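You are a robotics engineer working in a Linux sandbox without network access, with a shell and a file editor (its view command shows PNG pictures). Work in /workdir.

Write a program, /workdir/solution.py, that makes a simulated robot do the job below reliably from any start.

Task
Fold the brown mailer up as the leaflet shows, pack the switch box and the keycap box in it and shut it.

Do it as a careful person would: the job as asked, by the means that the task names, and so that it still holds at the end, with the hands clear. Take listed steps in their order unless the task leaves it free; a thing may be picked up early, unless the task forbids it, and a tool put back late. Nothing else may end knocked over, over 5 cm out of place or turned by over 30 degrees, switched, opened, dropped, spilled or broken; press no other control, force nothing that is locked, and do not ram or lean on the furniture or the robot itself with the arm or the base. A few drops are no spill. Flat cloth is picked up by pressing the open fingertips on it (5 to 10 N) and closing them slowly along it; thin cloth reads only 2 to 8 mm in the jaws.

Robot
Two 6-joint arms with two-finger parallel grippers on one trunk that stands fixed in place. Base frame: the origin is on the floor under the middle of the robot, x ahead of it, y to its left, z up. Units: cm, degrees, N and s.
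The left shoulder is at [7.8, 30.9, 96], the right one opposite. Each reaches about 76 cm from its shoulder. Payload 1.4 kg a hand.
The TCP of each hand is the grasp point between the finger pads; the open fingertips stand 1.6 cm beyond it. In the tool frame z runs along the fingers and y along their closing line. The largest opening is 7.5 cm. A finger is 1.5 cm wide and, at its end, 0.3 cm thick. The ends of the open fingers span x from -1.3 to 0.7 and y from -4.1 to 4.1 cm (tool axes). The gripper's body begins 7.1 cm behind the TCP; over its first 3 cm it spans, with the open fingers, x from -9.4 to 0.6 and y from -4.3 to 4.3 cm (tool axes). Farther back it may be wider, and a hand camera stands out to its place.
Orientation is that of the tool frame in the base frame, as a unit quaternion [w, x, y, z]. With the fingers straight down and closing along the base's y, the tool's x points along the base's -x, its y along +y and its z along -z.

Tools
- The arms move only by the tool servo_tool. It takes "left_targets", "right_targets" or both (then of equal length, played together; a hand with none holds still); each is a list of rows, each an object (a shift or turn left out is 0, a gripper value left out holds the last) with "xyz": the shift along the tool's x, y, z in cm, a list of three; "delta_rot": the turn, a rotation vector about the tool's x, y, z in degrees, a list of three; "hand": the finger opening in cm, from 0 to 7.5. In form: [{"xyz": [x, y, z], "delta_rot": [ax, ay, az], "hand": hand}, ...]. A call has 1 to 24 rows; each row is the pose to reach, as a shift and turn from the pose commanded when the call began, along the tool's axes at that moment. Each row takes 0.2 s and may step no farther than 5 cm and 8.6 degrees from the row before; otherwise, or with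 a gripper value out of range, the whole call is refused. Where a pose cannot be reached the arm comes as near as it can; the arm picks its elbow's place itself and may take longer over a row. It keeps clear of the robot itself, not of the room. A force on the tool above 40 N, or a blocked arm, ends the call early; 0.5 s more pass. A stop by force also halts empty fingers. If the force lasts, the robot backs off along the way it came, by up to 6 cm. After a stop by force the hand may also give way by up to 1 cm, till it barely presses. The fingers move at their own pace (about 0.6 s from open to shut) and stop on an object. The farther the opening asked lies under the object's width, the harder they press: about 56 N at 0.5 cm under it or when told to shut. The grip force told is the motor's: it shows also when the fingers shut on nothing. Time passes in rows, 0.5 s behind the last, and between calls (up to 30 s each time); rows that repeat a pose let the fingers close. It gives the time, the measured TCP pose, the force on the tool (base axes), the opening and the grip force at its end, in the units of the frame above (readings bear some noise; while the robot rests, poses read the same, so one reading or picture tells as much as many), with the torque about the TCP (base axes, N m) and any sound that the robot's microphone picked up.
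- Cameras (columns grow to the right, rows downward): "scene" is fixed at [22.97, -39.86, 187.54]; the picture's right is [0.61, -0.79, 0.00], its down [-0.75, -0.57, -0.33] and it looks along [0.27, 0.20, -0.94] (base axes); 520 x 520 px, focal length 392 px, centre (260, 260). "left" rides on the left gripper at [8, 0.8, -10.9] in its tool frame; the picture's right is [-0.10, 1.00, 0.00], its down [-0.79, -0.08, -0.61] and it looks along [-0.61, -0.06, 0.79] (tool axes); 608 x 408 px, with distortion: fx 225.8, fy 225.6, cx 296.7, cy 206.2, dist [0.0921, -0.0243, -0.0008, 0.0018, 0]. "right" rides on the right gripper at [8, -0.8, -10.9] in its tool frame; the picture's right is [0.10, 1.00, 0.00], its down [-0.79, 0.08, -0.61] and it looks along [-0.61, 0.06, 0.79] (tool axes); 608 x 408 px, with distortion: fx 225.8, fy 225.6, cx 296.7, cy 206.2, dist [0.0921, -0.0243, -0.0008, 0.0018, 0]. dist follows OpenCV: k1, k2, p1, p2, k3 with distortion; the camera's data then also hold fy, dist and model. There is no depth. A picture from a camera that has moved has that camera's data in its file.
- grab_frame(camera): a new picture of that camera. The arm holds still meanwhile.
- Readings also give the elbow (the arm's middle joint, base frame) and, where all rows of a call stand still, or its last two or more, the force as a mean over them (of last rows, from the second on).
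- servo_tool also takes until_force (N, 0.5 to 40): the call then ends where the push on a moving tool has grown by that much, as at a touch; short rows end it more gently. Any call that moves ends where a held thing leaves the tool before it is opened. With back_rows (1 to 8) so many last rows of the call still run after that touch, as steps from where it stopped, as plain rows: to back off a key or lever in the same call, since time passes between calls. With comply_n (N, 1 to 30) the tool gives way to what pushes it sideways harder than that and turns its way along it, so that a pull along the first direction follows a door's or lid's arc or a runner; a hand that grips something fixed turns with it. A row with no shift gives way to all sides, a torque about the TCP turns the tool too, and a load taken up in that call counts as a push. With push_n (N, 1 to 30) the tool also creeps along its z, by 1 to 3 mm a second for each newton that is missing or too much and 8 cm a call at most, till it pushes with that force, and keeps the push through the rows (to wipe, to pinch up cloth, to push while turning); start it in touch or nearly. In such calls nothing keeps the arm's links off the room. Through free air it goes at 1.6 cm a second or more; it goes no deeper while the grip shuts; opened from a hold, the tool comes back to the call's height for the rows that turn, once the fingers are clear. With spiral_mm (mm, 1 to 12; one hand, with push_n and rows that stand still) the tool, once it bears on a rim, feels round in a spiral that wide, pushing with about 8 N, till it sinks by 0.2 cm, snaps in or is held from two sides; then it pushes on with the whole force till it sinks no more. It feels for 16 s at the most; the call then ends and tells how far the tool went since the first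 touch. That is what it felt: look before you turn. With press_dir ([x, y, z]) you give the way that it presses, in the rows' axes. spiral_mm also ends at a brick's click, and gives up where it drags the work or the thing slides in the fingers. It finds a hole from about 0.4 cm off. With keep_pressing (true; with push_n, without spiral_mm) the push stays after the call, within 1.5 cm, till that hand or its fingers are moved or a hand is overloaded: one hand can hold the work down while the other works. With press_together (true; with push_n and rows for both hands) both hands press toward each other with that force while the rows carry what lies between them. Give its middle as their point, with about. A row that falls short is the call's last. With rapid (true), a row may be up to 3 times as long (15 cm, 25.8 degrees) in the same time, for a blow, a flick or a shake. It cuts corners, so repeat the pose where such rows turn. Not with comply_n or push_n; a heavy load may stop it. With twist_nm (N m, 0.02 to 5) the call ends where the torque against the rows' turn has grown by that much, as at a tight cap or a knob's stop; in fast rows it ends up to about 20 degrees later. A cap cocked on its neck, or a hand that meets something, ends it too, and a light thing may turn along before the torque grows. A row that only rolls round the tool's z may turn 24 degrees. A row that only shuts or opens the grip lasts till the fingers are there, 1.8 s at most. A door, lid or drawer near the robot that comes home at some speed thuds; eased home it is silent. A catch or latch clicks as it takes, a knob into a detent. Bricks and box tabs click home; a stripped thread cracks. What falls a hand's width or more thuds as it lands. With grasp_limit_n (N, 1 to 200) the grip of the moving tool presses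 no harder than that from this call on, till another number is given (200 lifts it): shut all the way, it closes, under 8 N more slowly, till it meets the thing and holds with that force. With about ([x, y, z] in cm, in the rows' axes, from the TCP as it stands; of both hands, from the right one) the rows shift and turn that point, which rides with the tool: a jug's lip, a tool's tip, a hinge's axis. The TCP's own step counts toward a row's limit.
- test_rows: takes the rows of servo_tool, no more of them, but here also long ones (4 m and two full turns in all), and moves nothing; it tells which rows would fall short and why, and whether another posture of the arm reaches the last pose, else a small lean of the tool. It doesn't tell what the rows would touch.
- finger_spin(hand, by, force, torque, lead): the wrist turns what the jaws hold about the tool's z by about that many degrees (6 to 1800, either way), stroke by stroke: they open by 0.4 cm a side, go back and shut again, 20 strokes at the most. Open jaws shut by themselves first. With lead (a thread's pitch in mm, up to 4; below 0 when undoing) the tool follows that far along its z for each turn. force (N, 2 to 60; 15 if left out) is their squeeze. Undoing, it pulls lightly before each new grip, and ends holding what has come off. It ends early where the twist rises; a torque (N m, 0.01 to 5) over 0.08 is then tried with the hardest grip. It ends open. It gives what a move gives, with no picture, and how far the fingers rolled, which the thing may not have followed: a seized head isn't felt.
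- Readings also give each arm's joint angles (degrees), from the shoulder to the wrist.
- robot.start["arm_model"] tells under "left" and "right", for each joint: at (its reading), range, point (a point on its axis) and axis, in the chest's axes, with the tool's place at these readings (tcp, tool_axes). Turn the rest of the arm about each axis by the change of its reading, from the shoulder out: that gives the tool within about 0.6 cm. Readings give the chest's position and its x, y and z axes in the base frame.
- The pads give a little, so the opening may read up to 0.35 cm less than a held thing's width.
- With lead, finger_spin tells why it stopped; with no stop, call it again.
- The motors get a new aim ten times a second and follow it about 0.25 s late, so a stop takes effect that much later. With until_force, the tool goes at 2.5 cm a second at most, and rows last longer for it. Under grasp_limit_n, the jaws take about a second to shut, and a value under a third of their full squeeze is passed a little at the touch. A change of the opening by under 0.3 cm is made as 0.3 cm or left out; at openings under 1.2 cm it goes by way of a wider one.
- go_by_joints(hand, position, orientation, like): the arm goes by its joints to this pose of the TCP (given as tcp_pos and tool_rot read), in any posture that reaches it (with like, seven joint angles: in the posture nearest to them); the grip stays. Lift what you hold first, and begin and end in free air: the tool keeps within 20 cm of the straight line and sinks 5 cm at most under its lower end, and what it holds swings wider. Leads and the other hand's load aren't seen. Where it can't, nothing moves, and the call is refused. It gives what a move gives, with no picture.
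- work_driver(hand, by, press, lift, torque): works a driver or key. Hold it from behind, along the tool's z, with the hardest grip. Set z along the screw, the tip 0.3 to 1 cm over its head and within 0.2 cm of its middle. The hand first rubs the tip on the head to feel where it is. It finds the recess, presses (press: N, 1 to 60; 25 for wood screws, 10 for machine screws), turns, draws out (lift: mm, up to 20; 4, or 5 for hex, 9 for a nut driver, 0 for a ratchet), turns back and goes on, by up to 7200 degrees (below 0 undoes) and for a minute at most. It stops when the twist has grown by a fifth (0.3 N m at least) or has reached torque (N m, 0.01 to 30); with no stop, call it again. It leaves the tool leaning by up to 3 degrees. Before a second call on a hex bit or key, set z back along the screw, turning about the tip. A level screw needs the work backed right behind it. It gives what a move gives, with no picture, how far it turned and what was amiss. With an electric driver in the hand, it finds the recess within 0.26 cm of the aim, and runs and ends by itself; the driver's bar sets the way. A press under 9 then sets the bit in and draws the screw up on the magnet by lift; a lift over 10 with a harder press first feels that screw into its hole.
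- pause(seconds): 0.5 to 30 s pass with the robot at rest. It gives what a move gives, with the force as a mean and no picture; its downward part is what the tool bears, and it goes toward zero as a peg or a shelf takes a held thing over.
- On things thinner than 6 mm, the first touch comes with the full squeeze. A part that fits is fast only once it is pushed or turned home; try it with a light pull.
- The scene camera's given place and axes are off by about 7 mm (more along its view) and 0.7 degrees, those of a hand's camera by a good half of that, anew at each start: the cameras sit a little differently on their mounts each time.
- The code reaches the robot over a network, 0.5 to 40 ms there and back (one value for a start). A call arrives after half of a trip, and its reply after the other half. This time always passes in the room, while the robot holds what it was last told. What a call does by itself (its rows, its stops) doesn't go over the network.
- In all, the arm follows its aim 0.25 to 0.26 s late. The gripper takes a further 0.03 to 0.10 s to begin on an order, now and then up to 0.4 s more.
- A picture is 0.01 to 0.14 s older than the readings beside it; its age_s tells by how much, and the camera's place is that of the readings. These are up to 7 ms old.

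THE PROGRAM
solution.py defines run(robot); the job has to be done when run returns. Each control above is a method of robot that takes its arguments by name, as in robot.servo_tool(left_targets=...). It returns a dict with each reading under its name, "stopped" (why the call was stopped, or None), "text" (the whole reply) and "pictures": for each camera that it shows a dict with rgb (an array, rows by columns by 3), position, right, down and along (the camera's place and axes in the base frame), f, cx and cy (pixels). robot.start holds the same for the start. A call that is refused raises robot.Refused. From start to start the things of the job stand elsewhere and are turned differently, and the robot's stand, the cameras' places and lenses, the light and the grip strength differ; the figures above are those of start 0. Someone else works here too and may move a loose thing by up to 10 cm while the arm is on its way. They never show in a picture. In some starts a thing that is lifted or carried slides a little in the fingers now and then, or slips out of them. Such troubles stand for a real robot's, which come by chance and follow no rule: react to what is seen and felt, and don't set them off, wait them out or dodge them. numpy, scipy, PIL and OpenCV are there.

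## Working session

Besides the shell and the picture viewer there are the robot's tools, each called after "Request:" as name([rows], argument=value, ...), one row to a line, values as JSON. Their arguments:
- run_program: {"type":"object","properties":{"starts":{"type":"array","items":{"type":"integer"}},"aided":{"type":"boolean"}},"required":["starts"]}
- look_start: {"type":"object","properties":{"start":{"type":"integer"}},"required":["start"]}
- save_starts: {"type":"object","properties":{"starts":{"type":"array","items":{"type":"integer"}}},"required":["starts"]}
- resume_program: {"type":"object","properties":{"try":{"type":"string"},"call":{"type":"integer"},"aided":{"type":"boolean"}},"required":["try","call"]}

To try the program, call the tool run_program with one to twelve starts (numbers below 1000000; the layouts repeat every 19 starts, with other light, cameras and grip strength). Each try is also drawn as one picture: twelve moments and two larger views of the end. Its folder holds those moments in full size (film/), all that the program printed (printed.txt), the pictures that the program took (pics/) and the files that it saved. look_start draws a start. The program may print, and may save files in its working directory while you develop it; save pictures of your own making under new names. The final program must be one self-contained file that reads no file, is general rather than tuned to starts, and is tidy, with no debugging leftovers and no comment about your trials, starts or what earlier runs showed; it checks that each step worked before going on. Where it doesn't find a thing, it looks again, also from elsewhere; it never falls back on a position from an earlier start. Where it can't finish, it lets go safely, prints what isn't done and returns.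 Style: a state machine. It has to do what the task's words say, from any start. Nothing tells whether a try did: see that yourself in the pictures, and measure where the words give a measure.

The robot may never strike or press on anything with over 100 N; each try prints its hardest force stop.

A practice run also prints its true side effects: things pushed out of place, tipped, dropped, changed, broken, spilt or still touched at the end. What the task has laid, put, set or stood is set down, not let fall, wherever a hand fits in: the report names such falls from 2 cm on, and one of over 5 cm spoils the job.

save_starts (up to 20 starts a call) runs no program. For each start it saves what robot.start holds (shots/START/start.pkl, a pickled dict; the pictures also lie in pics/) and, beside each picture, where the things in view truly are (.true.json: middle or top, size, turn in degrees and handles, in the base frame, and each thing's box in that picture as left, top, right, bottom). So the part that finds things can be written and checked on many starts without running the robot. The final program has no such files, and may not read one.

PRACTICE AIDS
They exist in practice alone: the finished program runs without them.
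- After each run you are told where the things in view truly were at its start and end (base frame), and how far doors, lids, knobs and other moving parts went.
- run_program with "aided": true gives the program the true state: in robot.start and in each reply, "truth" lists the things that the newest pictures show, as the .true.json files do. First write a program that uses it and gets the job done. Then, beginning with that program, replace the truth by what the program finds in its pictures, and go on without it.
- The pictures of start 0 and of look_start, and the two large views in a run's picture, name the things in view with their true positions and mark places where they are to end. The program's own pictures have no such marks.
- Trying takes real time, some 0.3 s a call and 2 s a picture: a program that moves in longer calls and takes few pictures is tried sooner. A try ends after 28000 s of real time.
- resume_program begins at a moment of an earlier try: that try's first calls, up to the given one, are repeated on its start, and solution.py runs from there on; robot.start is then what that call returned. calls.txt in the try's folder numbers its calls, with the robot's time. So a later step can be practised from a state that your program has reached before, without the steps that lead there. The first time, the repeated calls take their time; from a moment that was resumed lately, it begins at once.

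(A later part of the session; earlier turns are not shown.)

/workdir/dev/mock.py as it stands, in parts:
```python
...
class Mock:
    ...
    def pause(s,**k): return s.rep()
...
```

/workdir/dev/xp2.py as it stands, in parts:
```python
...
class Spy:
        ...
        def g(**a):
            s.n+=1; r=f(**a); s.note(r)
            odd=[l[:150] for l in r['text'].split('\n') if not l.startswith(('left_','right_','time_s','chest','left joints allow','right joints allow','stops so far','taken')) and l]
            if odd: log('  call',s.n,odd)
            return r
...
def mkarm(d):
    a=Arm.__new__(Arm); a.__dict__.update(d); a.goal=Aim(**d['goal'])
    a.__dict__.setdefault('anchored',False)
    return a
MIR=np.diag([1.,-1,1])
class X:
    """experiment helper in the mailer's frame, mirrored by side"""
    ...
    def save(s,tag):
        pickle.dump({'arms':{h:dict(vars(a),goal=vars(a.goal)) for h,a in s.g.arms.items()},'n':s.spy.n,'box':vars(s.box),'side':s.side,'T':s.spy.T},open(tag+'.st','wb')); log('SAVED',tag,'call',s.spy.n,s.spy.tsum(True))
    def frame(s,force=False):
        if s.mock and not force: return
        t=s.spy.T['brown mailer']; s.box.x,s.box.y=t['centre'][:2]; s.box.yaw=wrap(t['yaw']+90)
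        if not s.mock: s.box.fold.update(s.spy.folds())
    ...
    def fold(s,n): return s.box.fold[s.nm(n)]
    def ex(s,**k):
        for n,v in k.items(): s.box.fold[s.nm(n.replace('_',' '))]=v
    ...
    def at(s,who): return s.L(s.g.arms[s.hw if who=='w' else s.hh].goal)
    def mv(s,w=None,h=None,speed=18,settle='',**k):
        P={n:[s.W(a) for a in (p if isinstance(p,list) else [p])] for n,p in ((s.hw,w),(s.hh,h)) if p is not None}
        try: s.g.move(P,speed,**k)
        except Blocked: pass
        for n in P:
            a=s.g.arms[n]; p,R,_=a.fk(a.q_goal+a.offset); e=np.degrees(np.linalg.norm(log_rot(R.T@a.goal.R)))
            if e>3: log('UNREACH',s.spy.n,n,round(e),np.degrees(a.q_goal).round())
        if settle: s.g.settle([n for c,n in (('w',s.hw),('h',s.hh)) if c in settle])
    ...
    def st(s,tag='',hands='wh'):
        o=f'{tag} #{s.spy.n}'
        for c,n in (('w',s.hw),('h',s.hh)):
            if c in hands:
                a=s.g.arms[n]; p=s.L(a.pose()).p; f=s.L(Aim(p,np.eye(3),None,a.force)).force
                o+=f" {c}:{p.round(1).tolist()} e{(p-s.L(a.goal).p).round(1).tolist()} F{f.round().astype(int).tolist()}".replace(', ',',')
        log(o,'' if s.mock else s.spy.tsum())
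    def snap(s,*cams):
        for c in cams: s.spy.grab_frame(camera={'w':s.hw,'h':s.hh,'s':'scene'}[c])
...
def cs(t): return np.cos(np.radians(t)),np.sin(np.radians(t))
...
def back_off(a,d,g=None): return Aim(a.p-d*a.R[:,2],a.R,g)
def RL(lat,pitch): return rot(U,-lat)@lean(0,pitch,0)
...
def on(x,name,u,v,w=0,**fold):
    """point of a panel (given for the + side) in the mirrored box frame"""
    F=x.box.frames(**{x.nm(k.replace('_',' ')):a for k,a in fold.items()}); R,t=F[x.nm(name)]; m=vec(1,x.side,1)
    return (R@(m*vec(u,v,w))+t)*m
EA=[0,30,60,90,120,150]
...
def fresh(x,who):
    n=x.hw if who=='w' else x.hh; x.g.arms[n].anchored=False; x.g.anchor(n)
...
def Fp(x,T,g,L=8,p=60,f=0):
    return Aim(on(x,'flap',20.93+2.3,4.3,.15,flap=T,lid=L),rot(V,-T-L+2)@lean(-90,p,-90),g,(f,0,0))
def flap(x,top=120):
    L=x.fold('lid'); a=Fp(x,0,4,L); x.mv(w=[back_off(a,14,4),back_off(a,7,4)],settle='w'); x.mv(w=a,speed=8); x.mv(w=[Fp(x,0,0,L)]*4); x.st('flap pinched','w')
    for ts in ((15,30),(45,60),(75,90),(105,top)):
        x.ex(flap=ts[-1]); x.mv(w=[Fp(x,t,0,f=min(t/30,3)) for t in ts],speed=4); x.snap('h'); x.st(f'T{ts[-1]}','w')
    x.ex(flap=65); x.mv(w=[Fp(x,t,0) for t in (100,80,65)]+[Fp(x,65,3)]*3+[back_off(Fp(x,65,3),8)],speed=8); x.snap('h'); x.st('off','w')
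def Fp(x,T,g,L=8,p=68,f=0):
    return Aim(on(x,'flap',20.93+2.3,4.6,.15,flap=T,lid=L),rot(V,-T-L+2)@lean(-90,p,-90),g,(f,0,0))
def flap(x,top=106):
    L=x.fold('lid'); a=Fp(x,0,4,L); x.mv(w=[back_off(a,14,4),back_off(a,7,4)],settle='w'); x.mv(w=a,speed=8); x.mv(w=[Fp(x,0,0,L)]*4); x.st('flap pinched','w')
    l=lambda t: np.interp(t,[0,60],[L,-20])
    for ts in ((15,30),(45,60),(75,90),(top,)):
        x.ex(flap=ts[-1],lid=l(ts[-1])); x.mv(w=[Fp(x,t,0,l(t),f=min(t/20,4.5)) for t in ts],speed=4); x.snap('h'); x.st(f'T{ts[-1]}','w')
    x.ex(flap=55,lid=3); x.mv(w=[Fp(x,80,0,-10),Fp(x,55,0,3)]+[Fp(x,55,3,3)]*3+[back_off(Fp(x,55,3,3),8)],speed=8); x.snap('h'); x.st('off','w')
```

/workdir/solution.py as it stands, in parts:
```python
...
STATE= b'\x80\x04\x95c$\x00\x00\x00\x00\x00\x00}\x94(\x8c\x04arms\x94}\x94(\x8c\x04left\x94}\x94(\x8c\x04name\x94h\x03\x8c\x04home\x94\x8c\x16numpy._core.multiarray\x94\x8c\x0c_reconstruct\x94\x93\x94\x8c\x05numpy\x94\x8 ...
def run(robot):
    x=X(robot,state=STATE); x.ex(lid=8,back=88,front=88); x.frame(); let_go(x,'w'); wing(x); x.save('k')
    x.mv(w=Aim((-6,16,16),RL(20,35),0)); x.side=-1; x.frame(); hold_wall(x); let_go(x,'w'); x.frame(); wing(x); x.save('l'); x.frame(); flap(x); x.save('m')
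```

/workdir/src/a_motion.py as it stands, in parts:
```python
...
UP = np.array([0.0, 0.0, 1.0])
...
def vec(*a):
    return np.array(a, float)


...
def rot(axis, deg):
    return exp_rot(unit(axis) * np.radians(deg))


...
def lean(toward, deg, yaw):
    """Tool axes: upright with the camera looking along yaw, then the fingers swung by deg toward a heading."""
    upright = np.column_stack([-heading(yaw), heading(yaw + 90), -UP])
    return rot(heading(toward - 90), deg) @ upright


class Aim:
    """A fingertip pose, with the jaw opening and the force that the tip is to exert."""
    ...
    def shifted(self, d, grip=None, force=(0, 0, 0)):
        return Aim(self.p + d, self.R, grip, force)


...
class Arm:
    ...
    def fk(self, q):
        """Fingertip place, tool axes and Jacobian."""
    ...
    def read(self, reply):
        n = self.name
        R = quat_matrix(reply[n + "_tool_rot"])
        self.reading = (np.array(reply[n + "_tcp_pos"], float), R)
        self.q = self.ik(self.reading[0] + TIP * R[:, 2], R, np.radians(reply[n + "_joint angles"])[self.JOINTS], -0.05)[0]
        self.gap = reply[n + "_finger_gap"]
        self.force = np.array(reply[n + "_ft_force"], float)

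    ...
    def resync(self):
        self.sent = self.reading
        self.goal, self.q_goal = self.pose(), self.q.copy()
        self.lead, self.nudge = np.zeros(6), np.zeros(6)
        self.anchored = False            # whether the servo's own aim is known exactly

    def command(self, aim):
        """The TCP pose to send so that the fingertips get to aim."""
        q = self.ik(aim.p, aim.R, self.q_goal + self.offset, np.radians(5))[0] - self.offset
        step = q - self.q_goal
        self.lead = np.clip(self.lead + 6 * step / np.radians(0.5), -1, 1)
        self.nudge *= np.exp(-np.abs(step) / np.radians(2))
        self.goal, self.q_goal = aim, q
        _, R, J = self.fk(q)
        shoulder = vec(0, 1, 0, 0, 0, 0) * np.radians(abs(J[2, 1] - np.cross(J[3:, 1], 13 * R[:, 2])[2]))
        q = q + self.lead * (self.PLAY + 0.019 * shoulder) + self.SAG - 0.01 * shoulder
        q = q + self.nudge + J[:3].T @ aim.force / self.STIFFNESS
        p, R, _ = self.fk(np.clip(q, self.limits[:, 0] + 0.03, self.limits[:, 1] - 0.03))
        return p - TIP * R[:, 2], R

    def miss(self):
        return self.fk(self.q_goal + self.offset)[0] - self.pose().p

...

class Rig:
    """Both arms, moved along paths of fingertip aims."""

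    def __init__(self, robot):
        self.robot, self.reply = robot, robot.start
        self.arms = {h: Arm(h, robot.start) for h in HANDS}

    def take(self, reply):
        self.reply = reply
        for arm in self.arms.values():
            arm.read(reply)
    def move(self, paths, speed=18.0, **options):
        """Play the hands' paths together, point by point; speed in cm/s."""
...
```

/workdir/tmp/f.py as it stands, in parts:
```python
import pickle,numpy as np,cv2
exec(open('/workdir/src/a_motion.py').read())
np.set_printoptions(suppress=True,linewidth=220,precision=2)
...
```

Request:
resume_program(try="045_start18", call=264, aided=true)

```text
start 18: the program ran to its end; ended at 756 s after 52 calls; force stops 0; side effects: mailer flap is still touched; picture: runs/046_start18/film.png
truly, at the start (base frame, cm): brown mailer middle [46.7, -5.1, 74.1], turned -65.0 degrees; switch box middle [43.2, 23.0, 74.8], turned 169.0 degrees; brown mailer inside top [47.1, -4.9, 74.3], turned -65.0 degrees; keycap box middle [44.4, -28.8, 74.8], turned -149.0 degrees; screen spray middle [44.0, 45.6, 79.5], turned -90.0 degrees; air blower middle [43.5, 52.3, 79.8], turned -90.0 degrees; red lens brush middle [43.0, 58.8, 78.8], turned -90.0 degrees; putty pot middle [52.5, 48.3, 76.9], turned -90.0 degrees; folded teal t-shirt middle [56.4, -52.6, 76.9], turned -89.0 degrees; lens fluid bottle middle [53.0, 55.3, 77.4], turned -90.0 degrees; folded black t-shirt middle [58.1, -52.1, 74.9], turned -91.0 degrees; cleaning caddy middle [53.3, 52.8, 75.2], turned -90.0 degrees; brown mailer left inner wall middle [39.2, 11.3, 74.1], turned to -0.0 degrees (shut 90.0, open 0.0); brown mailer left wall top middle [40.5, 8.5, 74.1], turned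 to -0.0 degrees (shut 90.0, open 0.0); brown mailer right front ear middle [44.1, -18.2, 74.1], turned to -0.0 degrees (shut 90.0, open 0.0)
truly, at the end (base frame, cm): brown mailer middle [58.2, -9.8, 79.0], turned -132.0 degrees; switch box middle [38.0, 25.3, 74.8], turned 146.0 degrees; brown mailer inside top [58.2, -9.7, 79.5], turned -132.0 degrees; keycap box middle [43.8, -29.1, 74.8], turned -144.0 degrees; brown mailer right lid wing middle [44.9, -11.0, 86.3], turned to 1.4 degrees (shut 90.0, open 0.0); brown mailer tuck flap middle [46.0, 1.2, 87.6], turned to -0.7 degrees (shut 90.0, open 0.0); brown mailer lid middle [51.5, -3.7, 86.4], turned to 6.5 degrees (shut 90.0, open 0.0); brown mailer right wall top middle [48.3, -12.3, 80.7], turned to 78.5 degrees (shut 90.0, open 0.0); brown mailer left wall top middle [59.8, 0.3, 80.7], turned to 83.1 degrees (shut 90.0, open 0.0); brown mailer left lid wing middle [58.1, 3.6, 86.2], turned to 3.7 degrees (shut 90.0, open 0.0); brown mailer front wall middle [55.1, -6.9, 74.9], turned to 90.3 degrees (shut 90.0, open 0.0); brown mailer right inner wall middle [50.6, -13.8, 79.9], turned to 100.6 degrees (shut 90.0, open 0.0); brown mailer right outer wall middle [50.2, -14.5, 79.9], turned to 89.6 degrees (shut 90.0, open 0.0); brown mailer left front ear middle [61.4, -1.1, 77.1], turned to 89.4 degrees (shut 90.0, open 0.0); brown mailer left inner wall middle [61.5, -1.8, 79.9], turned to 96.1 degrees (shut 90.0, open 0.0); brown mailer left outer wall middle [62.1, -1.3, 79.9], turned to 89.6 degrees (shut 90.0, open 0.0)
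truly, parts that move: brown mailer left inner wall turns from 90 (shut) to 0 (open) degrees: -0 at the start, -0 to 108.8 on the way, 96.1 at the end; brown mailer left wall top turns from 90 (shut) to 0 (open) degrees: -0 at the start, -0 to 86.4 on the way, 83.1 at the end; brown mailer right front ear turns from 90 (shut) to 0 (open) degrees: -0 at the start, -0 to 89.8 on the way, 89.5 at the end; brown mailer right outer wall turns from 90 (shut) to 0 (open) degrees: 88.1 at the start, 88.1 to 90.4 on the way, 89.6 at the end; brown mailer right inner wall turns from 90 (shut) to 0 (open) degrees: 89.9 at the start, 89.9 to 110 on the way, 100.6 at the end; brown mailer right wall top turns from 90 (shut) to 0 (open) degrees: 67.7 at the start, 67.7 to 81.3 on the way, 78.5 at the end; brown mailer left front ear turns from 90 (shut) to 0 (open) degrees: 93.2 at the start, 79.4 to 93.3 on the way, 89.4 at the end; brown mailer left back ear turns from 90 (shut) to 0 (open) degrees: 92.6 at the start, 79.2 to 92.7 on the way, 89.4 at the end
```

```bash
cd /workdir; dev/see 12 4 50 .7
```

```text
at wing #269 w:[6.4,11.1,11.3] e[-0.3,0.0,-0.3] F[8,2,1] M46.6,-0.8,0.3 -5 t1 B=89 be+=89 be-=89 F=89 fe+=89 fe-=90 i+=96 i-=100 L=8 o+=90 o-=90 t+=83 t-=80
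w30 #271 w:[3.2,11.1,11.9] e[-0.2,-0.3,0.5] F[12,2,-1] M46.5,-0.8,0.3 -5 t1 B=91 L=16 w+=10
w60 #273 w:[2.8,10.0,12.4] e[1.0,-0.3,1.3] F[9,2,0] M46.5,-0.8,0.3 -4 t1 w+=15
w90 #275 w:[2.8,9.0,12.9] e[1.9,0.5,1.8] F[8,6,1] M46.3,-0.9,0.2 -4 t1 w+=17
  call 276 ['the right forearm leant on something, up to 9 N']
w120 #277 w:[4.0,6.9,14.3] e[3.0,0.5,3.2] F[6,4,0] M46.5,-1.3,0.2 -5 t1 w+=5
off #280 w:[1.7,15.4,14.6] e[0.2,-0.1,-0.4] F[-1,-1,-2] M46.2,-0.4,0.2 -4 t1 L=8
SAVED k call 280 M46.2,-0.4,0.2 -4 t1 B=91 be+=90 be-=89 F=89 fe+=89 fe-=90 i+=96 i-=100 L=8 o+=90 o-=90 t+=83 t-=80 w+=4
holding #287 h:[0.8,-4.4,5.8] e[2.0,4.1,4.8] F[-14,-3,21] M51.0,-4.6,1.1 -17 t7 F=90
at wing #291 w:[6.2,10.9,11.7] e[-0.0,-0.2,-0.0] F[-4,3,1] M49.7,-2.8,0.1 -26 t-=78
w30 #293 w:[1.7,11.0,11.0] e[-1.3,-0.4,-0.2] F[4,-2,-1] M48.4,-2.1,0.1 -36 w-=2
w60 #295 w:[0.3,9.5,11.5] e[-1.1,-0.7,0.5] F[3,-1,-1] M47.7,-1.6,0.1 -41
w90 #297 w:[0.4,7.1,12.4] e[-0.1,-1.4,1.5] F[5,-2,-3] M47.6,-0.9,0.1 -43
w120 #299 w:[1.7,4.2,14.1] e[1.0,-2.3,3.2] F[-2,3,1] M48.0,0.8,0.1 -45
off #302 w:[1.2,15.5,15.0] e[0.1,0.0,0.1] F[4,-2,-2] M48.0,0.8,0.1 -45
SAVED l call 302 M48.0,0.8,0.1 -45 B=90 be+=89 be-=89 F=90 fe+=89 fe-=90 i+=96 i-=101 L=9 o+=90 o-=90 t+=83 t-=78 w+=4
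flap pinched #306 w:[3.3,4.5,18.1] e[0.2,-0.1,0.0] F[0,4,0] M48.0,0.8,0.2 -45
T30 #308 w:[5.6,4.7,18.0] e[0.6,0.1,-0.0] F[0,0,2] M50.9,-2.4,0.3 -46 t2 T=7 L=13
T60 #310 w:[8.3,4.8,18.0] e[1.4,0.2,0.9] F[0,1,3] M55.4,-6.7,1.1 -48 t9 T=11 L=18
T90 #312 w:[8.5,5.7,16.2] e[2.2,1.1,0.1] F[1,-1,2] M62.1,-16.5,4.3 -50 t55 T=2 L=10
UNREACH 313 right 3 [ 39.  37. 142. -85. 106. -86.]
T106 #314 w:[8.3,5.8,15.2] e[2.2,1.2,-0.3] F[1,2,2] M63.1,-19.0,6.5 -51 t70
off #316 w:[0.1,12.1,18.7] e[0.1,0.0,-0.0] F[1,-4,-3] M58.2,-9.8,5.0 -42 t73 T=-1 L=6
SAVED m call 316 M58.2,-9.8,5.0 -42 t73 B=91 be+=89 be-=89 F=90 fe+=89 fe-=90 i+=96 i-=101 L=6 o+=90 o-=90 t+=83 t-=78 w+=4
```

View /workdir/tmp/a.png

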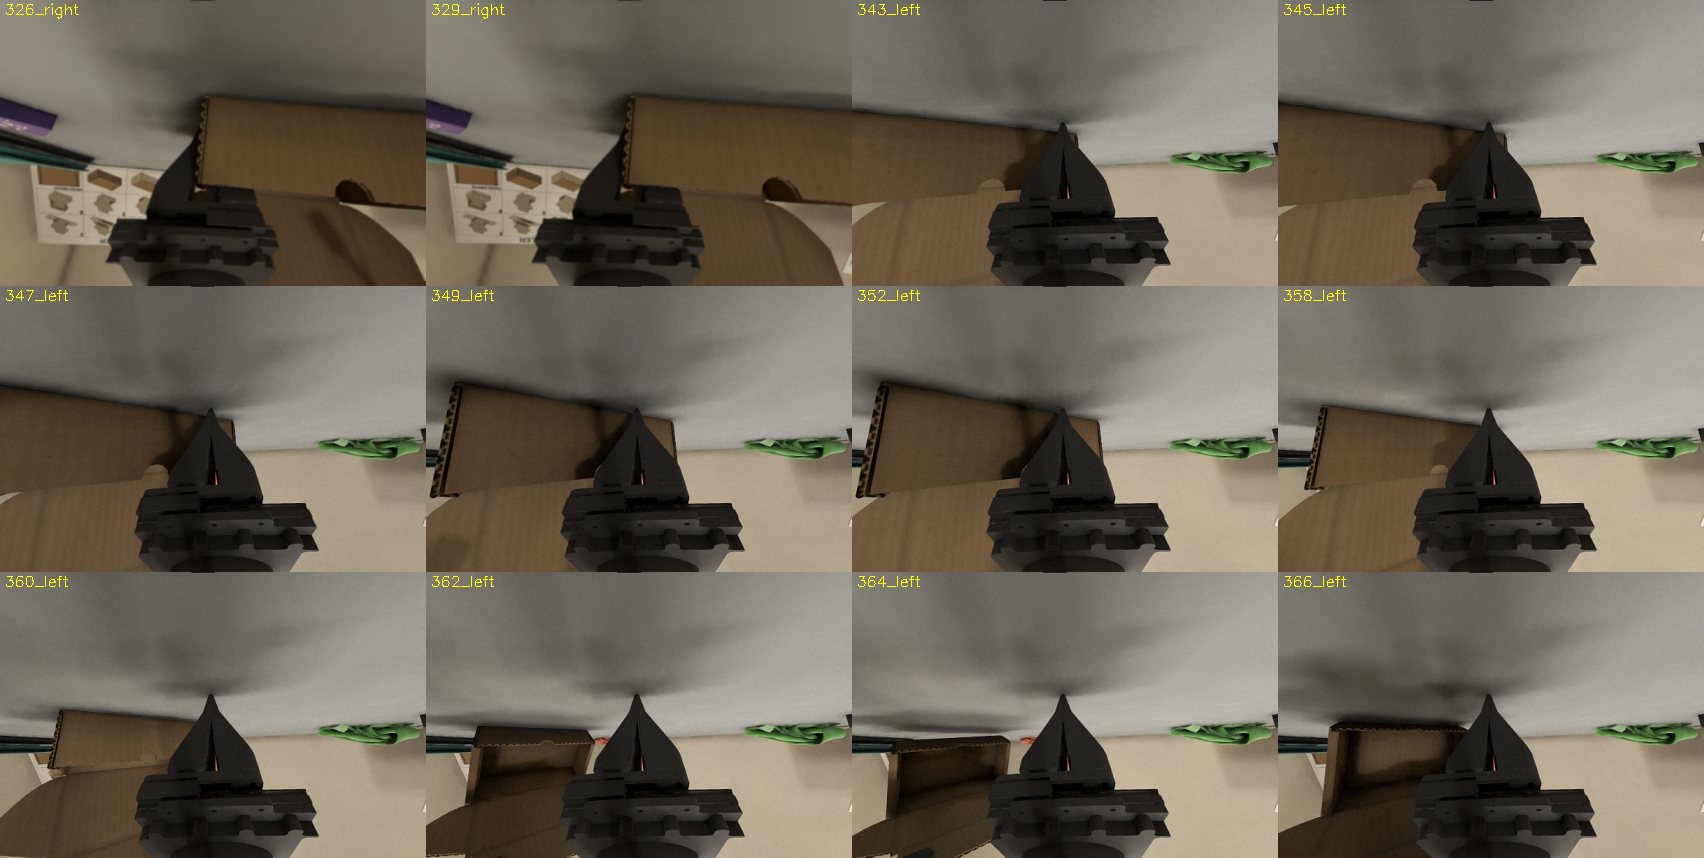

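```bash
cd /workdir; python3 - <<'E'
s=open('src/a_motion.py').read()
s=s.replace("""        self.lead, self.nudge = np.zeros(6), np.zeros(6)
""","""        self.lead, self.nudge, self.effort = np.zeros(6), np.zeros(6), np.zeros(6)
""")
s=s.replace("q = q + self.nudge + J[:3].T","q = q + self.nudge + self.effort + J[:3].T")
s=s.replace("""

class Rig:""","""
    def strain(self, most):
        \"\"\"Push harder toward the aim, by no more than so many newtons.\"\"\"
        levers = np.maximum(np.linalg.norm(self.fk(self.q_goal)[2][:3], axis=0), 6)
        effort = self.effort + 0.9 * (self.q_goal - self.q)
        self.effort = np.clip(effort, -most * levers / self.STIFFNESS, most * levers / self.STIFFNESS)


class Rig:""",1)
open('src/a_motion.py','w').write(s)
s=open('dev/xp2.py').read()
s=s.replace("a.__dict__.setdefault('anchored',False)","a.__dict__.setdefault('anchored',False); a.__dict__.setdefault('effort',np.zeros(6))")
open('dev/xp2.py','w').write(s)
E
cat >> dev/xp2.py <<'E'
def push(x,w=None,h=None,most=6,n=2,who='wh',speed=4):
    x.mv(w=w,h=h,speed=speed); A=[x.g.arms[nm] for c,nm in (('w',x.hw),('h',x.hh)) if c in who and (c=='h' or w is not None)]
    for k in range(n):
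        off=[a for a in A if np.linalg.norm(a.miss())>.25]
        if not off: break
        for a in off: a.strain(most)
        try: x.g.move({a.name:a.goal for a in off})
        except Blocked: pass
def relax(x,who='wh'):
    for c,nm in (('w',x.hw),('h',x.hh)):
        if c in who: x.g.arms[nm].effort=np.zeros(6)
def Wn(x,w,a=5.5,r=4.1,L=12,f=None):
    lat,pit=np.interp(w,EA,(50,50,50,48,38,15)),np.interp(w,EA,(3,5,10,22,38,50)); f=np.interp(w,[0,15,120],[0,3,7]) if f is None else f
    return Aim(on(x,'wing',11+a,7.75+r,-.5,wing=w,lid=L),RL(lat,pit),0,-f*vec(cs(w)[0],cs(w)[1],0))
def wing(x,top=120):
    a=Wn(x,-25); x.mv(w=[Aim((2,22,17),a.R,0),back_off(a,5,0)],settle='w'); x.mv(w=a,speed=8); x.st('at wing','w')
    for es in ((0,15,25),(40,),(55,),(70,),(85,),(100,),(top,)):
        x.ex(wing=es[-1]); push(x,w=[Wn(x,e,L=np.interp(e,[0,25,60,110],[10,18,16,6])) for e in es],who='w',n=1); x.snap('h'); x.st(f'w{es[-1]}')
    relax(x); x.ex(wing=60); x.mv(w=[Wn(x,e,f=0,L=8) for e in (100,80,60,45)],speed=8); x.mv(w=back_off(Wn(x,45,f=0),6)); x.snap('h'); x.st('off','w')
def Wl(g,z=2.,f=0,u=-1.5): return Aim((u,-8.5,z),RL(0,45),g,(0,0,-f))
def hold_wall(x):
    x.mv(h=[Wl(3.5,11,u=-3),Wl(3.5,7.5,u=-2)],settle='h'); x.mv(h=[Wl(3.5,3.2)],speed=8); x.mv(h=[Wl(0,3.2)]*4+[Wl(0,3.2,3)]); x.st('holding','h')
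def let_go(x,who):
    a=x.at(who); x.mv(**{who:[a.shifted(0*UP,3.5)]*3+[a.shifted(vec(-1,0,7),3.5),a.shifted(vec(-4,0,10),3.5)]}); fresh(x,who)
E
cat > dev/h3.py <<'E'
def run(robot):
    x=X(robot,state=STATE); x.ex(lid=8,back=88,front=88); x.frame(); let_go(x,'w'); let_go(x,'h'); x.frame(); hold_wall(x); wing(x); x.save('k')
    x.mv(w=Aim((-6,16,16),RL(20,35),0)); x.side=-1; x.frame(); hold_wall(x); let_go(x,'w'); x.frame(); wing(x); x.save('l'); x.frame(); flap(x); x.save('m')
E
dev/mk h3 runs/045_start18/j.st
```

```text
CLOSE 265 {lf:F: 0.6, lf:i+: 0.5}|CLOSE 267 {rf:F: 0.9}|CLOSE 273 {rf:F: 0.6}|CLOSE 274 {rf:fe-: 0.4, rf:o-: 0.4, rf:t-: 0.3, rf:i-: 0.4}|holding #274|at wing #279|w25 #282|w40 #285|w55 #288|w70 #291|w85 #294|w100 #297|w120 #300|CLOSE 301 {lf:w+: 0.5}|off #303|CLOSE 309 {lf:F: 0.6}|CLOSE 310 {lf:fe+: 0.4, lf:o+: 0.4, lf:t+: 0.3, lf:i+: 0.3}|holding #310|at wing #317|w25 #320|w40 #323|w55 #326|w70 #329|w85 #332|w100 #335|w120 #338|CLOSE 339 {rf:w-: 0.5}|off #341|CLOSE 347 {rf:T: 0.8}|flap pinched #347|T30 #349|T60 #351|CLOSE 352 {rf:w-: 0.8}|T90 #353|CLOSE 354 {rf:w-: 0.4}|T106 #355|CLOSE 356 {rf:L: 0.4, rf:T: 0.4}|off #357|
```

Request:
resume_program(try="045_start18", call=264, aided=true)

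```text
start 18: the program ran to its end; ended at 784 s after 88 calls; force stops 0; side effects: mailer left side is still touched; mailer left inner is still touched; picture: runs/047_start18/film.png
truly, at the start (base frame, cm): brown mailer middle [46.7, -5.1, 74.1], turned -65.0 degrees; switch box middle [43.2, 23.0, 74.8], turned 169.0 degrees; brown mailer inside top [47.1, -4.9, 74.3], turned -65.0 degrees; keycap box middle [44.4, -28.8, 74.8], turned -149.0 degrees; screen spray middle [44.0, 45.6, 79.5], turned -90.0 degrees; air blower middle [43.5, 52.3, 79.8], turned -90.0 degrees; red lens brush middle [43.0, 58.8, 78.8], turned -90.0 degrees; putty pot middle [52.5, 48.3, 76.9], turned -90.0 degrees; folded teal t-shirt middle [56.4, -52.6, 76.9], turned -89.0 degrees; lens fluid bottle middle [53.0, 55.3, 77.4], turned -90.0 degrees; folded black t-shirt middle [58.1, -52.1, 74.9], turned -91.0 degrees; cleaning caddy middle [53.3, 52.8, 75.2], turned -90.0 degrees; brown mailer left inner wall middle [39.2, 11.3, 74.1], turned to -0.0 degrees (shut 90.0, open 0.0); brown mailer left wall top middle [40.5, 8.5, 74.1], turned to -0.0 degrees (shut 90.0, open 0.0); brown mailer right front ear middle [44.1, -18.2, 74.1], turned to -0.0 degrees (shut 90.0, open 0.0)
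truly, at the end (base frame, cm): brown mailer middle [46.3, -0.8, 74.1], turned -94.0 degrees; switch box middle [38.0, 25.3, 74.8], turned 146.0 degrees; keycap box middle [43.8, -29.1, 74.8], turned -144.0 degrees; brown mailer left front ear middle [44.0, 7.9, 76.9], turned to 89.5 degrees (shut 90.0, open 0.0); brown mailer left inner wall middle [46.9, 7.3, 77.1], turned to 87.1 degrees (shut 90.0, open 0.0); brown mailer left outer wall middle [46.9, 8.0, 77.1], turned to 90.0 degrees (shut 90.0, open 0.0); brown mailer left wall top middle [46.9, 7.6, 79.9], turned to 93.5 degrees (shut 90.0, open 0.0); brown mailer left back ear middle [49.8, 7.5, 76.9], turned to 89.5 degrees (shut 90.0, open 0.0); brown mailer front wall middle [41.1, -0.5, 77.0], turned to 89.4 degrees (shut 90.0, open 0.0); brown mailer left lid wing middle [51.4, 8.6, 85.0], turned to 16.3 degrees (shut 90.0, open 0.0); brown mailer right lid wing middle [50.2, -10.9, 85.0], turned to 12.3 degrees (shut 90.0, open 0.0); brown mailer back wall middle [51.4, -1.2, 77.1], turned to 90.0 degrees (shut 90.0, open 0.0); brown mailer lid middle [51.3, -1.2, 84.9], turned to 1.6 degrees (shut 90.0, open 0.0); brown mailer tuck flap middle [49.2, -1.0, 91.6], turned to 47.6 degrees (shut 90.0, open 0.0); brown mailer right wall top middle [45.7, -9.3, 80.0], turned to 88.8 degrees (shut 90.0, open 0.0); brown mailer right outer wall middle [45.7, -9.6, 77.1], turned to 89.5 degrees (shut 90.0, open 0.0)
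truly, parts that move: brown mailer left inner wall turns from 90 (shut) to 0 (open) degrees: -0 at the start, -0 to 96.1 on the way, 87.1 at the end; brown mailer left wall top turns from 90 (shut) to 0 (open) degrees: -0 at the start, -0 to 93.7 on the way, 93.5 at the end; brown mailer right front ear turns from 90 (shut) to 0 (open) degrees: -0 at the start, -0 to 90 on the way, 89.4 at the end; brown mailer left outer wall turns from 90 (shut) to 0 (open) degrees: 89.5 at the start, 89.5 to 90.4 on the way, 90 at the end; brown mailer right outer wall turns from 90 (shut) to 0 (open) degrees: 90 at the start, 89.5 to 90.4 on the way, 89.5 at the end; brown mailer right inner wall turns from 90 (shut) to 0 (open) degrees: 100.2 at the start, 90 to 100.8 on the way, 90.5 at the end; brown mailer left front ear turns from 90 (shut) to 0 (open) degrees: 89.4 at the start, 89.4 to 89.9 on the way, 89.5 at the end; brown mailer right wall top turns from 90 (shut) to 0 (open) degrees: 80.3 at the start, 78.8 to 89.3 on the way, 88.8 at the end
```

```bash
cd /workdir; dev/see 12 4 50 .7
```

```text
holding #271 h:[-1.7,-8.5,3.2] e[-0.2,0.0,-0.0] F[0,1,6] M46.6,-0.9,0.2 -5 B=89 be+=89 be-=89 F=89 fe+=89 fe-=90 i+=96 i-=101 L=8 o+=90 o-=90 t+=83 t-=80
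at wing #276 w:[6.6,11.2,11.8] e[0.0,-0.0,-0.0] F[14,2,-1] M46.6,-0.9,0.2 -5
w25 #279 w:[2.2,11.4,10.9] e[-0.4,-0.4,0.0] F[8,1,0] h:[-1.7,-8.5,3.2] e[-0.2,0.0,0.0] F[0,0,6] M46.5,-0.9,0.1 -4 B=91 L=17 w+=19
w40 #282 w:[1.5,11.1,10.9] e[-0.3,-0.2,0.2] F[0,2,-1] h:[-1.7,-8.5,3.2] e[-0.2,0.0,-0.0] F[-1,1,6] M46.5,-0.9,0.1 -4 w+=30
w55 #285 w:[1.2,10.6,10.6] e[0.2,-0.0,0.1] F[2,2,1] h:[-1.7,-8.5,3.2] e[-0.2,0.0,-0.0] F[-1,-1,7] M46.4,-0.9,0.1 -3 L=19 t+=85 w+=34
w70 #288 w:[1.1,9.8,11.0] e[0.5,0.1,0.4] F[9,3,-1] h:[-1.7,-8.5,3.2] e[-0.2,-0.0,-0.0] F[-1,0,7] M46.3,-0.9,0.1 -3 i+=90 L=22 t+=89
w85 #291 w:[1.2,8.8,11.4] e[0.8,0.1,0.7] F[7,3,2] h:[-1.7,-8.5,3.2] e[-0.2,-0.0,-0.0] F[-1,-1,6] M46.3,-0.9,0.1 -3 i+=87 L=26 t+=93 w+=32
w100 #294 w:[1.8,7.6,11.9] e[1.2,-0.1,0.9] F[8,3,1] h:[-1.7,-8.5,3.2] e[-0.2,-0.0,0.0] F[-2,-2,7] M46.3,-0.9,0.1 -3 w+=16
w120 #297 w:[2.4,7.0,12.1] e[1.5,0.7,0.9] F[8,7,3] h:[-1.7,-8.6,3.2] e[-0.2,-0.1,-0.0] F[-1,-1,7] M46.3,-1.0,0.1 -3 w+=22
off #300 w:[1.0,15.7,14.5] e[-0.1,0.0,-0.2] F[-2,-1,-3] M46.3,-1.0,0.1 -3 L=12 w+=16
SAVED k call 300 M46.3,-1.0,0.1 -3 B=91 be+=89 be-=89 F=89 fe+=89 fe-=90 i+=87 i-=101 L=12 o+=90 o-=90 t+=93 t-=80 w+=16
holding #306 h:[-1.5,-8.7,3.0] e[0.0,-0.2,-0.2] F[2,1,4] M46.4,-1.0,0.1 -3
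at wing #312 w:[6.0,11.2,12.0] e[-0.1,-0.0,0.1] F[1,1,1] M46.4,-1.0,0.1 -3
w25 #315 w:[1.9,11.5,11.1] e[-0.3,-0.3,0.3] F[-2,-1,1] h:[-1.6,-8.7,2.9] e[0.0,-0.2,-0.3] F[0,0,5] M46.2,-1.0,0.1 -4 i-=97 L=24 t-=82 w-=14
w40 #318 w:[1.4,11.1,10.8] e[0.1,-0.2,0.2] F[7,1,0] h:[-1.6,-8.7,2.9] e[0.0,-0.2,-0.3] F[-1,0,5] M46.2,-1.1,0.1 -4 i-=94 L=26 t-=86 w-=20
w55 #321 w:[1.0,10.7,10.5] e[0.4,0.1,0.1] F[4,3,2] h:[-1.6,-8.7,2.9] e[0.0,-0.3,-0.3] F[0,0,6] M46.1,-1.0,0.1 -5 i-=92 t-=88 w-=27
w70 #324 w:[1.1,9.9,10.7] e[1.0,0.1,0.3] F[11,4,0] h:[-1.6,-8.8,2.9] e[0.0,-0.3,-0.3] F[-1,-1,6] M46.0,-1.0,0.1 -6 w-=29
w85 #327 w:[1.3,8.9,11.2] e[1.4,0.1,0.6] F[9,4,2] h:[-1.6,-8.8,2.9] e[0.0,-0.3,-0.3] F[-1,-1,6] M45.9,-1.0,0.1 -6
w100 #330 w:[1.7,7.8,11.8] e[1.6,0.2,1.0] F[5,4,4] h:[-1.6,-8.8,2.9] e[-0.0,-0.3,-0.3] F[0,-1,5] M45.9,-1.0,0.1 -6 w-=17
w120 #333 w:[2.4,7.2,12.0] e[1.9,0.9,1.0] F[6,9,3] h:[-1.6,-8.9,2.9] e[-0.0,-0.4,-0.3] F[-2,-1,7] M46.0,-0.9,0.1 -6 w-=24
off #336 w:[0.8,15.7,14.4] e[0.2,-0.0,-0.2] F[4,0,-2] M46.0,-0.9,0.1 -5 L=12 w-=12
SAVED l call 336 M46.0,-0.9,0.1 -5 B=91 be+=89 be-=89 F=89 fe+=90 fe-=89 i+=87 i-=90 L=12 o+=90 o-=90 t+=94 t-=89 w+=16 w-=12
flap pinched #342 w:[2.3,4.7,17.6] e[0.1,0.1,-0.3] F[-2,1,-1] M46.1,-0.9,0.2 -5 T=-5 L=14
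T30 #344 w:[4.2,4.7,17.8] e[-0.3,0.1,-0.2] F[-1,2,6] M46.1,-0.9,0.1 -5 B=88 T=17 L=6
T60 #346 w:[6.7,4.8,17.3] e[0.0,0.2,0.2] F[-6,2,2] M46.3,-0.8,0.2 -4 T=47 L=-8
T90 #348 w:[6.2,4.8,16.3] e[0.2,0.2,0.1] F[-2,3,3] M46.3,-0.8,0.2 -4 T=79
T106 #350 w:[6.0,4.8,15.6] e[0.1,0.2,0.1] F[-3,3,1] M46.3,-0.8,0.2 -4 T=96 L=-10
off #352 w:[-0.1,12.0,18.8] e[0.0,-0.0,0.1] F[1,-2,-1] M46.3,-0.8,0.1 -4 B=90 T=48 L=2
SAVED m call 352 M46.3,-0.8,0.1 -4 B=90 be+=89 be-=89 T=48 F=89 fe+=90 fe-=89 i+=87 i-=90 o+=90 o-=90 t+=94 t-=89 w+=16 w-=12
```

```bash
cd /workdir; cat >> dev/xp2.py <<'E'
def Wp(x,w,g,L=0,p=52,a=4.6,d=1.9,f=0):
    return Aim(on(x,'wing',11+a,7.75+d,.15,wing=w,lid=L),rot(V,-L+1)@lean(w-90,p,w-90),g,(f,0,0))
def wing(x,top=122):
    L=x.fold('lid'); a=Wp(x,0,4,L); x.mv(w=[back_off(a,13,4),back_off(a,6,4)],settle='w'); x.mv(w=a,speed=8); x.mv(w=[Wp(x,0,0,L)]*4); x.st('wing pinched','w')
    for es in ((15,30),(45,60),(75,90),(105,top)):
        x.ex(wing=es[-1],lid=0); x.mv(w=[Wp(x,e,0) for e in es],speed=4); x.snap('h'); x.st(f'w{es[-1]}')
    x.ex(wing=60); x.mv(w=[Wp(x,e,0) for e in (100,80,60)]+[Wp(x,60,3)]*3+[back_off(Wp(x,60,3),8)],speed=8); x.snap('h'); x.st('off','w')
def flap(x,top=100):
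    L=x.fold('lid'); a=Fp(x,0,4,L); x.mv(w=[back_off(a,14,4),back_off(a,7,4)],settle='w'); x.mv(w=a,speed=8); x.mv(w=[Fp(x,0,0,L)]*4); x.st('flap pinched','w')
    l=lambda t: np.interp(t,[0,50],[L,-12])
    for ts in ((15,30),(45,60),(75,90),(top,)):
        x.ex(flap=ts[-1],lid=l(ts[-1])); x.mv(w=[Fp(x,t,0,l(t),f=min(t/20,4.5)) for t in ts],speed=4); x.snap('h'); x.st(f'T{ts[-1]}','w')
    x.ex(flap=50,lid=1); x.mv(w=[Fp(x,75,0,-6),Fp(x,50,0,1)]+[Fp(x,50,3,1)]*3+[back_off(Fp(x,50,3,1),8)],speed=8); x.snap('h'); x.st('off','w')
E
cat > dev/h3.py <<'E'
def run(robot):
    x=X(robot,state=STATE); x.ex(lid=8,back=88,front=88); x.frame(); let_go(x,'w'); wing(x); x.save('k')
    x.mv(w=Aim((-6,14,14),RL(10,40),3.5)); x.side=-1; x.frame(); hold_wall(x); let_go(x,'w'); x.frame(); wing(x); x.save('l'); x.frame(); flap(x); x.save('m')
E
dev/mk h3 runs/045_start18/j.st
```

```text
CLOSE 265 {lf:F: 0.6, lf:i+: 0.5}|CLOSE 272 {lf:w+: 0.4}|wing pinched #272|w30 #274|w60 #276|w90 #278|CLOSE 279 {lB:T: 0.7}|w122 #280|off #282|CLOSE 288 {lf:F: 0.6}|CLOSE 289 {lf:fe+: 0.4, lf:o+: 0.4, lf:t+: 0.3, lf:i+: 0.3}|holding #289|CLOSE 290 {rf:F: 0.9}|CLOSE 297 {rf:w-: 0.4}|wing pinched #297|w30 #299|w60 #301|w90 #303|CLOSE 304 {hands: 0.2, rB:T: 0.7}|w122 #305|off #307|CLOSE 313 {rf:T: 0.8}|flap pinched #313|T30 #315|T60 #317|CLOSE 318 {rf:w-: 0.8}|T90 #319|CLOSE 320 {rf:w-: 0.4}|T100 #321|CLOSE 322 {rf:T: 0.4}|off #323|
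```

```bash
cd /workdir; sed -i 's/def wing(x,top=122)/def wing(x,top=110)/; s/(75,90),(105,top))/(75,90),(100,top))/' dev/xp2.py; dev/mk h3 runs/045_start18/j.st
```

```text
CLOSE 265 {lf:F: 0.6, lf:i+: 0.5}|CLOSE 272 {lf:w+: 0.4}|wing pinched #272|w30 #274|w60 #276|w90 #278|w110 #280|off #282|CLOSE 288 {lf:F: 0.6}|CLOSE 289 {lf:fe+: 0.4, lf:o+: 0.4, lf:t+: 0.3, lf:i+: 0.3}|holding #289|CLOSE 290 {rf:F: 0.9}|CLOSE 297 {rf:w-: 0.4}|wing pinched #297|w30 #299|w60 #301|w90 #303|w110 #305|off #307|CLOSE 313 {rf:T: 0.8}|flap pinched #313|T30 #315|T60 #317|CLOSE 318 {rf:w-: 0.8}|T90 #319|CLOSE 320 {rf:w-: 0.4}|T100 #321|CLOSE 322 {rf:T: 0.4}|off #323|
```

Request:
resume_program(try="045_start18", call=264, aided=true)

```text
start 18: the program ran to its end; ended at 769 s after 57 calls; force stops 0; side effects: mailer left side is still touched; mailer left inner is still touched; picture: runs/048_start18/film.png
truly, at the start (base frame, cm): brown mailer middle [46.7, -5.1, 74.1], turned -65.0 degrees; switch box middle [43.2, 23.0, 74.8], turned 169.0 degrees; brown mailer inside top [47.1, -4.9, 74.3], turned -65.0 degrees; keycap box middle [44.4, -28.8, 74.8], turned -149.0 degrees; screen spray middle [44.0, 45.6, 79.5], turned -90.0 degrees; air blower middle [43.5, 52.3, 79.8], turned -90.0 degrees; red lens brush middle [43.0, 58.8, 78.8], turned -90.0 degrees; putty pot middle [52.5, 48.3, 76.9], turned -90.0 degrees; folded teal t-shirt middle [56.4, -52.6, 76.9], turned -89.0 degrees; lens fluid bottle middle [53.0, 55.3, 77.4], turned -90.0 degrees; folded black t-shirt middle [58.1, -52.1, 74.9], turned -91.0 degrees; cleaning caddy middle [53.3, 52.8, 75.2], turned -90.0 degrees; brown mailer left inner wall middle [39.2, 11.3, 74.1],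 turned to -0.0 degrees (shut 90.0, open 0.0); brown mailer left wall top middle [40.5, 8.5, 74.1], turned to -0.0 degrees (shut 90.0, open 0.0); brown mailer right front ear middle [44.1, -18.2, 74.1], turned to -0.0 degrees (shut 90.0, open 0.0)
truly, at the end (base frame, cm): brown mailer middle [47.0, -0.8, 74.1], turned -96.0 degrees; switch box middle [38.0, 25.3, 74.8], turned 146.0 degrees; keycap box middle [43.8, -29.1, 74.8], turned -144.0 degrees; brown mailer left front ear middle [44.9, 7.9, 76.9], turned to 89.5 degrees (shut 90.0, open 0.0); brown mailer left inner wall middle [47.8, 7.3, 77.2], turned to 97.2 degrees (shut 90.0, open 0.0); brown mailer left outer wall middle [47.8, 8.0, 77.1], turned to 89.7 degrees (shut 90.0, open 0.0); brown mailer left wall top middle [47.8, 7.6, 80.0], turned to 83.2 degrees (shut 90.0, open 0.0); brown mailer left lid wing middle [51.2, 7.7, 84.9], turned to 54.9 degrees (shut 90.0, open 0.0); brown mailer front wall middle [41.8, -0.3, 77.0], turned to 89.4 degrees (shut 90.0, open 0.0); brown mailer right lid wing middle [49.5, -10.1, 84.9], turned to 52.6 degrees (shut 90.0, open 0.0); brown mailer back wall middle [52.1, -1.3, 77.1], turned to 89.6 degrees (shut 90.0, open 0.0); brown mailer lid middle [52.0, -1.3, 84.9], turned to 1.4 degrees (shut 90.0, open 0.0); brown mailer tuck flap middle [50.1, -1.1, 91.7], turned to 45.9 degrees (shut 90.0, open 0.0); brown mailer right wall top middle [46.1, -9.3, 80.0], turned to 79.6 degrees (shut 90.0, open 0.0); brown mailer right inner wall middle [46.2, -8.9, 77.3], turned to 99.6 degrees (shut 90.0, open 0.0); brown mailer right outer wall middle [46.1, -9.6, 77.1], turned to 89.6 degrees (shut 90.0, open 0.0)
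truly, parts that move: brown mailer left inner wall turns from 90 (shut) to 0 (open) degrees: -0 at the start, -0 to 97.3 on the way, 97.2 at the end; brown mailer left wall top turns from 90 (shut) to 0 (open) degrees: -0 at the start, -0 to 83.4 on the way, 83.2 at the end; brown mailer right front ear turns from 90 (shut) to 0 (open) degrees: -0 at the start, -0 to 89.6 on the way, 89.4 at the end; brown mailer left outer wall turns from 90 (shut) to 0 (open) degrees: 89.5 at the start, 89.5 to 90.2 on the way, 89.7 at the end; brown mailer right outer wall turns from 90 (shut) to 0 (open) degrees: 90 at the start, 89.6 to 90.1 on the way, 89.6 at the end; brown mailer right inner wall turns from 90 (shut) to 0 (open) degrees: 100.2 at the start, 99.6 to 100.3 on the way, 99.6 at the end; brown mailer left front ear turns from 90 (shut) to 0 (open) degrees: 89.4 at the start, 89.4 to 89.7 on the way, 89.5 at the end; brown mailer right wall top turns from 90 (shut) to 0 (open) degrees: 80.3 at the start, 79.6 to 80.3 on the way, 79.6 at the end
```

```bash
cd /workdir; dev/see 12 4 50 .7
```

```text
wing pinched #272 w:[4.6,9.8,10.4] e[-0.2,0.1,-0.2] F[-3,0,2] M46.6,-0.8,0.3 -5 t1 B=89 be+=89 be-=89 F=89 fe+=89 fe-=90 i+=96 i-=100 L=8 o+=90 o-=90 t+=83 t-=80
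w30 #274 w:[4.4,9.5,10.7] e[-0.0,0.1,0.0] F[5,2,0] h:[-0.6,-8.4,0.9] e[-0.0,-0.4,-0.1] F[0,0,0] M46.7,-0.8,0.3 -5 L=0 w+=30
w60 #276 w:[3.8,8.8,10.7] e[-0.0,0.1,0.0] F[5,0,0] h:[-0.6,-8.4,0.9] e[-0.1,-0.5,-0.1] F[0,-1,-1] M46.6,-0.9,0.3 -6 t1 w+=60
w90 #278 w:[3.5,7.7,10.6] e[-0.0,-0.0,-0.0] F[-6,4,1] h:[-0.6,-8.5,0.8] e[-0.1,-0.5,-0.2] F[-1,-1,-2] M46.7,-1.0,0.3 -6 t1 w+=90
w110 #280 w:[3.7,7.0,10.7] e[0.0,-0.1,0.1] F[-5,4,0] h:[-0.6,-8.5,0.9] e[-0.1,-0.5,-0.1] F[0,0,0] M46.8,-1.0,0.3 -6 t1 w+=110
off #282 w:[-1.4,11.8,15.8] e[0.2,-0.1,0.2] F[5,-2,-1] M46.7,-0.9,0.2 -6 L=6 w+=55
SAVED k call 282 M46.7,-0.9,0.2 -6 B=89 be+=89 be-=89 F=89 fe+=89 fe-=90 i+=96 i-=100 L=6 o+=90 o-=90 t+=83 t-=80 w+=55
holding #287 h:[-1.5,-8.7,3.0] e[0.0,-0.2,-0.2] F[0,0,5] M46.7,-1.0,0.2 -6
wing pinched #295 w:[4.8,9.6,10.6] e[-0.1,-0.1,0.1] F[2,1,2] M46.7,-1.0,0.2 -6
w30 #297 w:[4.4,9.3,10.8] e[0.1,-0.1,0.2] F[4,0,0] h:[-1.5,-8.8,2.9] e[0.0,-0.2,-0.3] F[0,0,4] M46.7,-1.0,0.2 -6 L=1 w-=29
w60 #299 w:[3.8,8.6,10.8] e[0.2,-0.1,0.2] F[-1,1,1] h:[-1.5,-8.8,2.9] e[0.0,-0.2,-0.3] F[-1,1,4] M46.7,-1.0,0.2 -6 w-=59
w90 #301 w:[3.4,7.6,10.7] e[-0.0,-0.2,0.1] F[-2,3,2] h:[-1.5,-8.8,2.9] e[0.0,-0.2,-0.3] F[-1,1,3] M46.7,-1.0,0.2 -6 w-=89
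w110 #303 w:[3.5,7.0,10.7] e[-0.1,-0.1,0.0] F[-6,7,1] h:[-1.5,-8.8,2.9] e[0.0,-0.2,-0.3] F[-1,1,4] M46.7,-1.0,0.2 -6 w-=109
off #305 w:[-1.7,11.8,15.8] e[0.1,-0.0,0.2] F[3,-2,-1] M46.7,-1.0,0.2 -6 L=6 w-=54
SAVED l call 305 M46.7,-1.0,0.2 -6 B=89 be+=89 be-=89 F=89 fe+=90 fe-=89 i+=97 i-=100 L=6 o+=90 o-=90 t+=83 t-=80 w+=55 w-=54
flap pinched #311 w:[4.2,4.7,18.0] e[-0.0,0.1,-0.1] F[0,2,2] M46.7,-1.0,0.2 -6 T=-2
T30 #313 w:[4.9,4.7,18.1] e[-0.4,0.1,0.1] F[4,-1,2] M46.8,-1.0,0.1 -6 T=21 L=2
T60 #315 w:[6.1,4.9,17.2] e[0.3,0.3,-0.0] F[-1,1,6] M46.8,-1.0,0.1 -6 B=87 T=55 L=-8
T90 #317 w:[5.6,5.0,16.0] e[0.4,0.4,-0.1] F[1,0,3] M46.8,-1.0,0.1 -6 T=86
T100 #319 w:[5.4,4.8,15.7] e[0.2,0.2,-0.1] F[-5,0,3] M47.0,-0.8,0.2 -5 T=93 L=-6
off #321 w:[1.3,12.0,19.4] e[0.1,-0.0,0.0] F[1,-2,-1] M47.0,-0.8,0.1 -6 B=90 T=46 L=1
SAVED m call 321 M47.0,-0.8,0.1 -6 B=90 be+=89 be-=89 T=46 F=89 fe+=90 fe-=89 i+=97 i-=100 o+=90 o-=90 t+=83 t-=80 w+=55 w-=53
```

```bash
cd /workdir; cat >> dev/xp2.py <<'E'
def mir(a): return Aim(a.p@MIR,MIR@a.R@MIR,a.grip,a.force@MIR)
def Wq(x,w,L,a=6.6,d=3.0,f=None):
    f=np.interp(w,[55,60,100],[0,1.5,7]) if f is None else f
    n=rot(V,-L)@vec(cs(w)[0],cs(w)[1],0)
    return Aim(on(x,'wing',11+a,7.75+d,-.35,wing=w,lid=L),RL(55,10),0,-f*n)
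def both(x,A,**k): push(x,w=A,h=[mir(a) for a in A],**k)
def wings_in(x):
    a=Wq(x,35,0); A=[Aim((0,20,16),a.R,0),back_off(a,4,0),a]; x.mv(w=A,h=[mir(a) for a in A],settle='wh'); x.st('at wings')
    for w in (55,70,85,98):
        x.ex(wing=w); both(x,[Wq(x,w,0)],n=1); x.snap('s','w'); x.st(f'w{w}')
    x.save('n')
    for L in (12,24,36,46,54):
        x.ex(lid=L); both(x,[Wq(x,98,L)],n=1); x.snap('s','w'); x.st(f'L{L}')
    relax(x); A=[Wq(x,90,54,f=0).shifted(.5*V),Wq(x,90,54,f=0).shifted(vec(0,6,3))]; x.mv(w=A,h=[mir(a) for a in A],speed=8); x.snap('s','w'); x.st('off'); x.spy.pause(seconds=10); x.snap('s','w'); x.st('later'); x.save('o')
E
cat > dev/h4.py <<'E'
def run(robot):
    x=X(robot,state=STATE); x.frame(); let_go(x,'h'); fresh(x,'w'); x.side=1; x.frame(); wings_in(x)
E
dev/mk h4 runs/048_start18/m.st
```

```text
CLOSE 322 {lf:F: 0.5}|at wings #329|w55 #333|w70 #337|w85 #341|CLOSE 342 {rf:w-: 0.7}|w98 #345|L12 #349|L24 #353|L36 #357|L46 #361|L54 #364|off #367|later #370|
```

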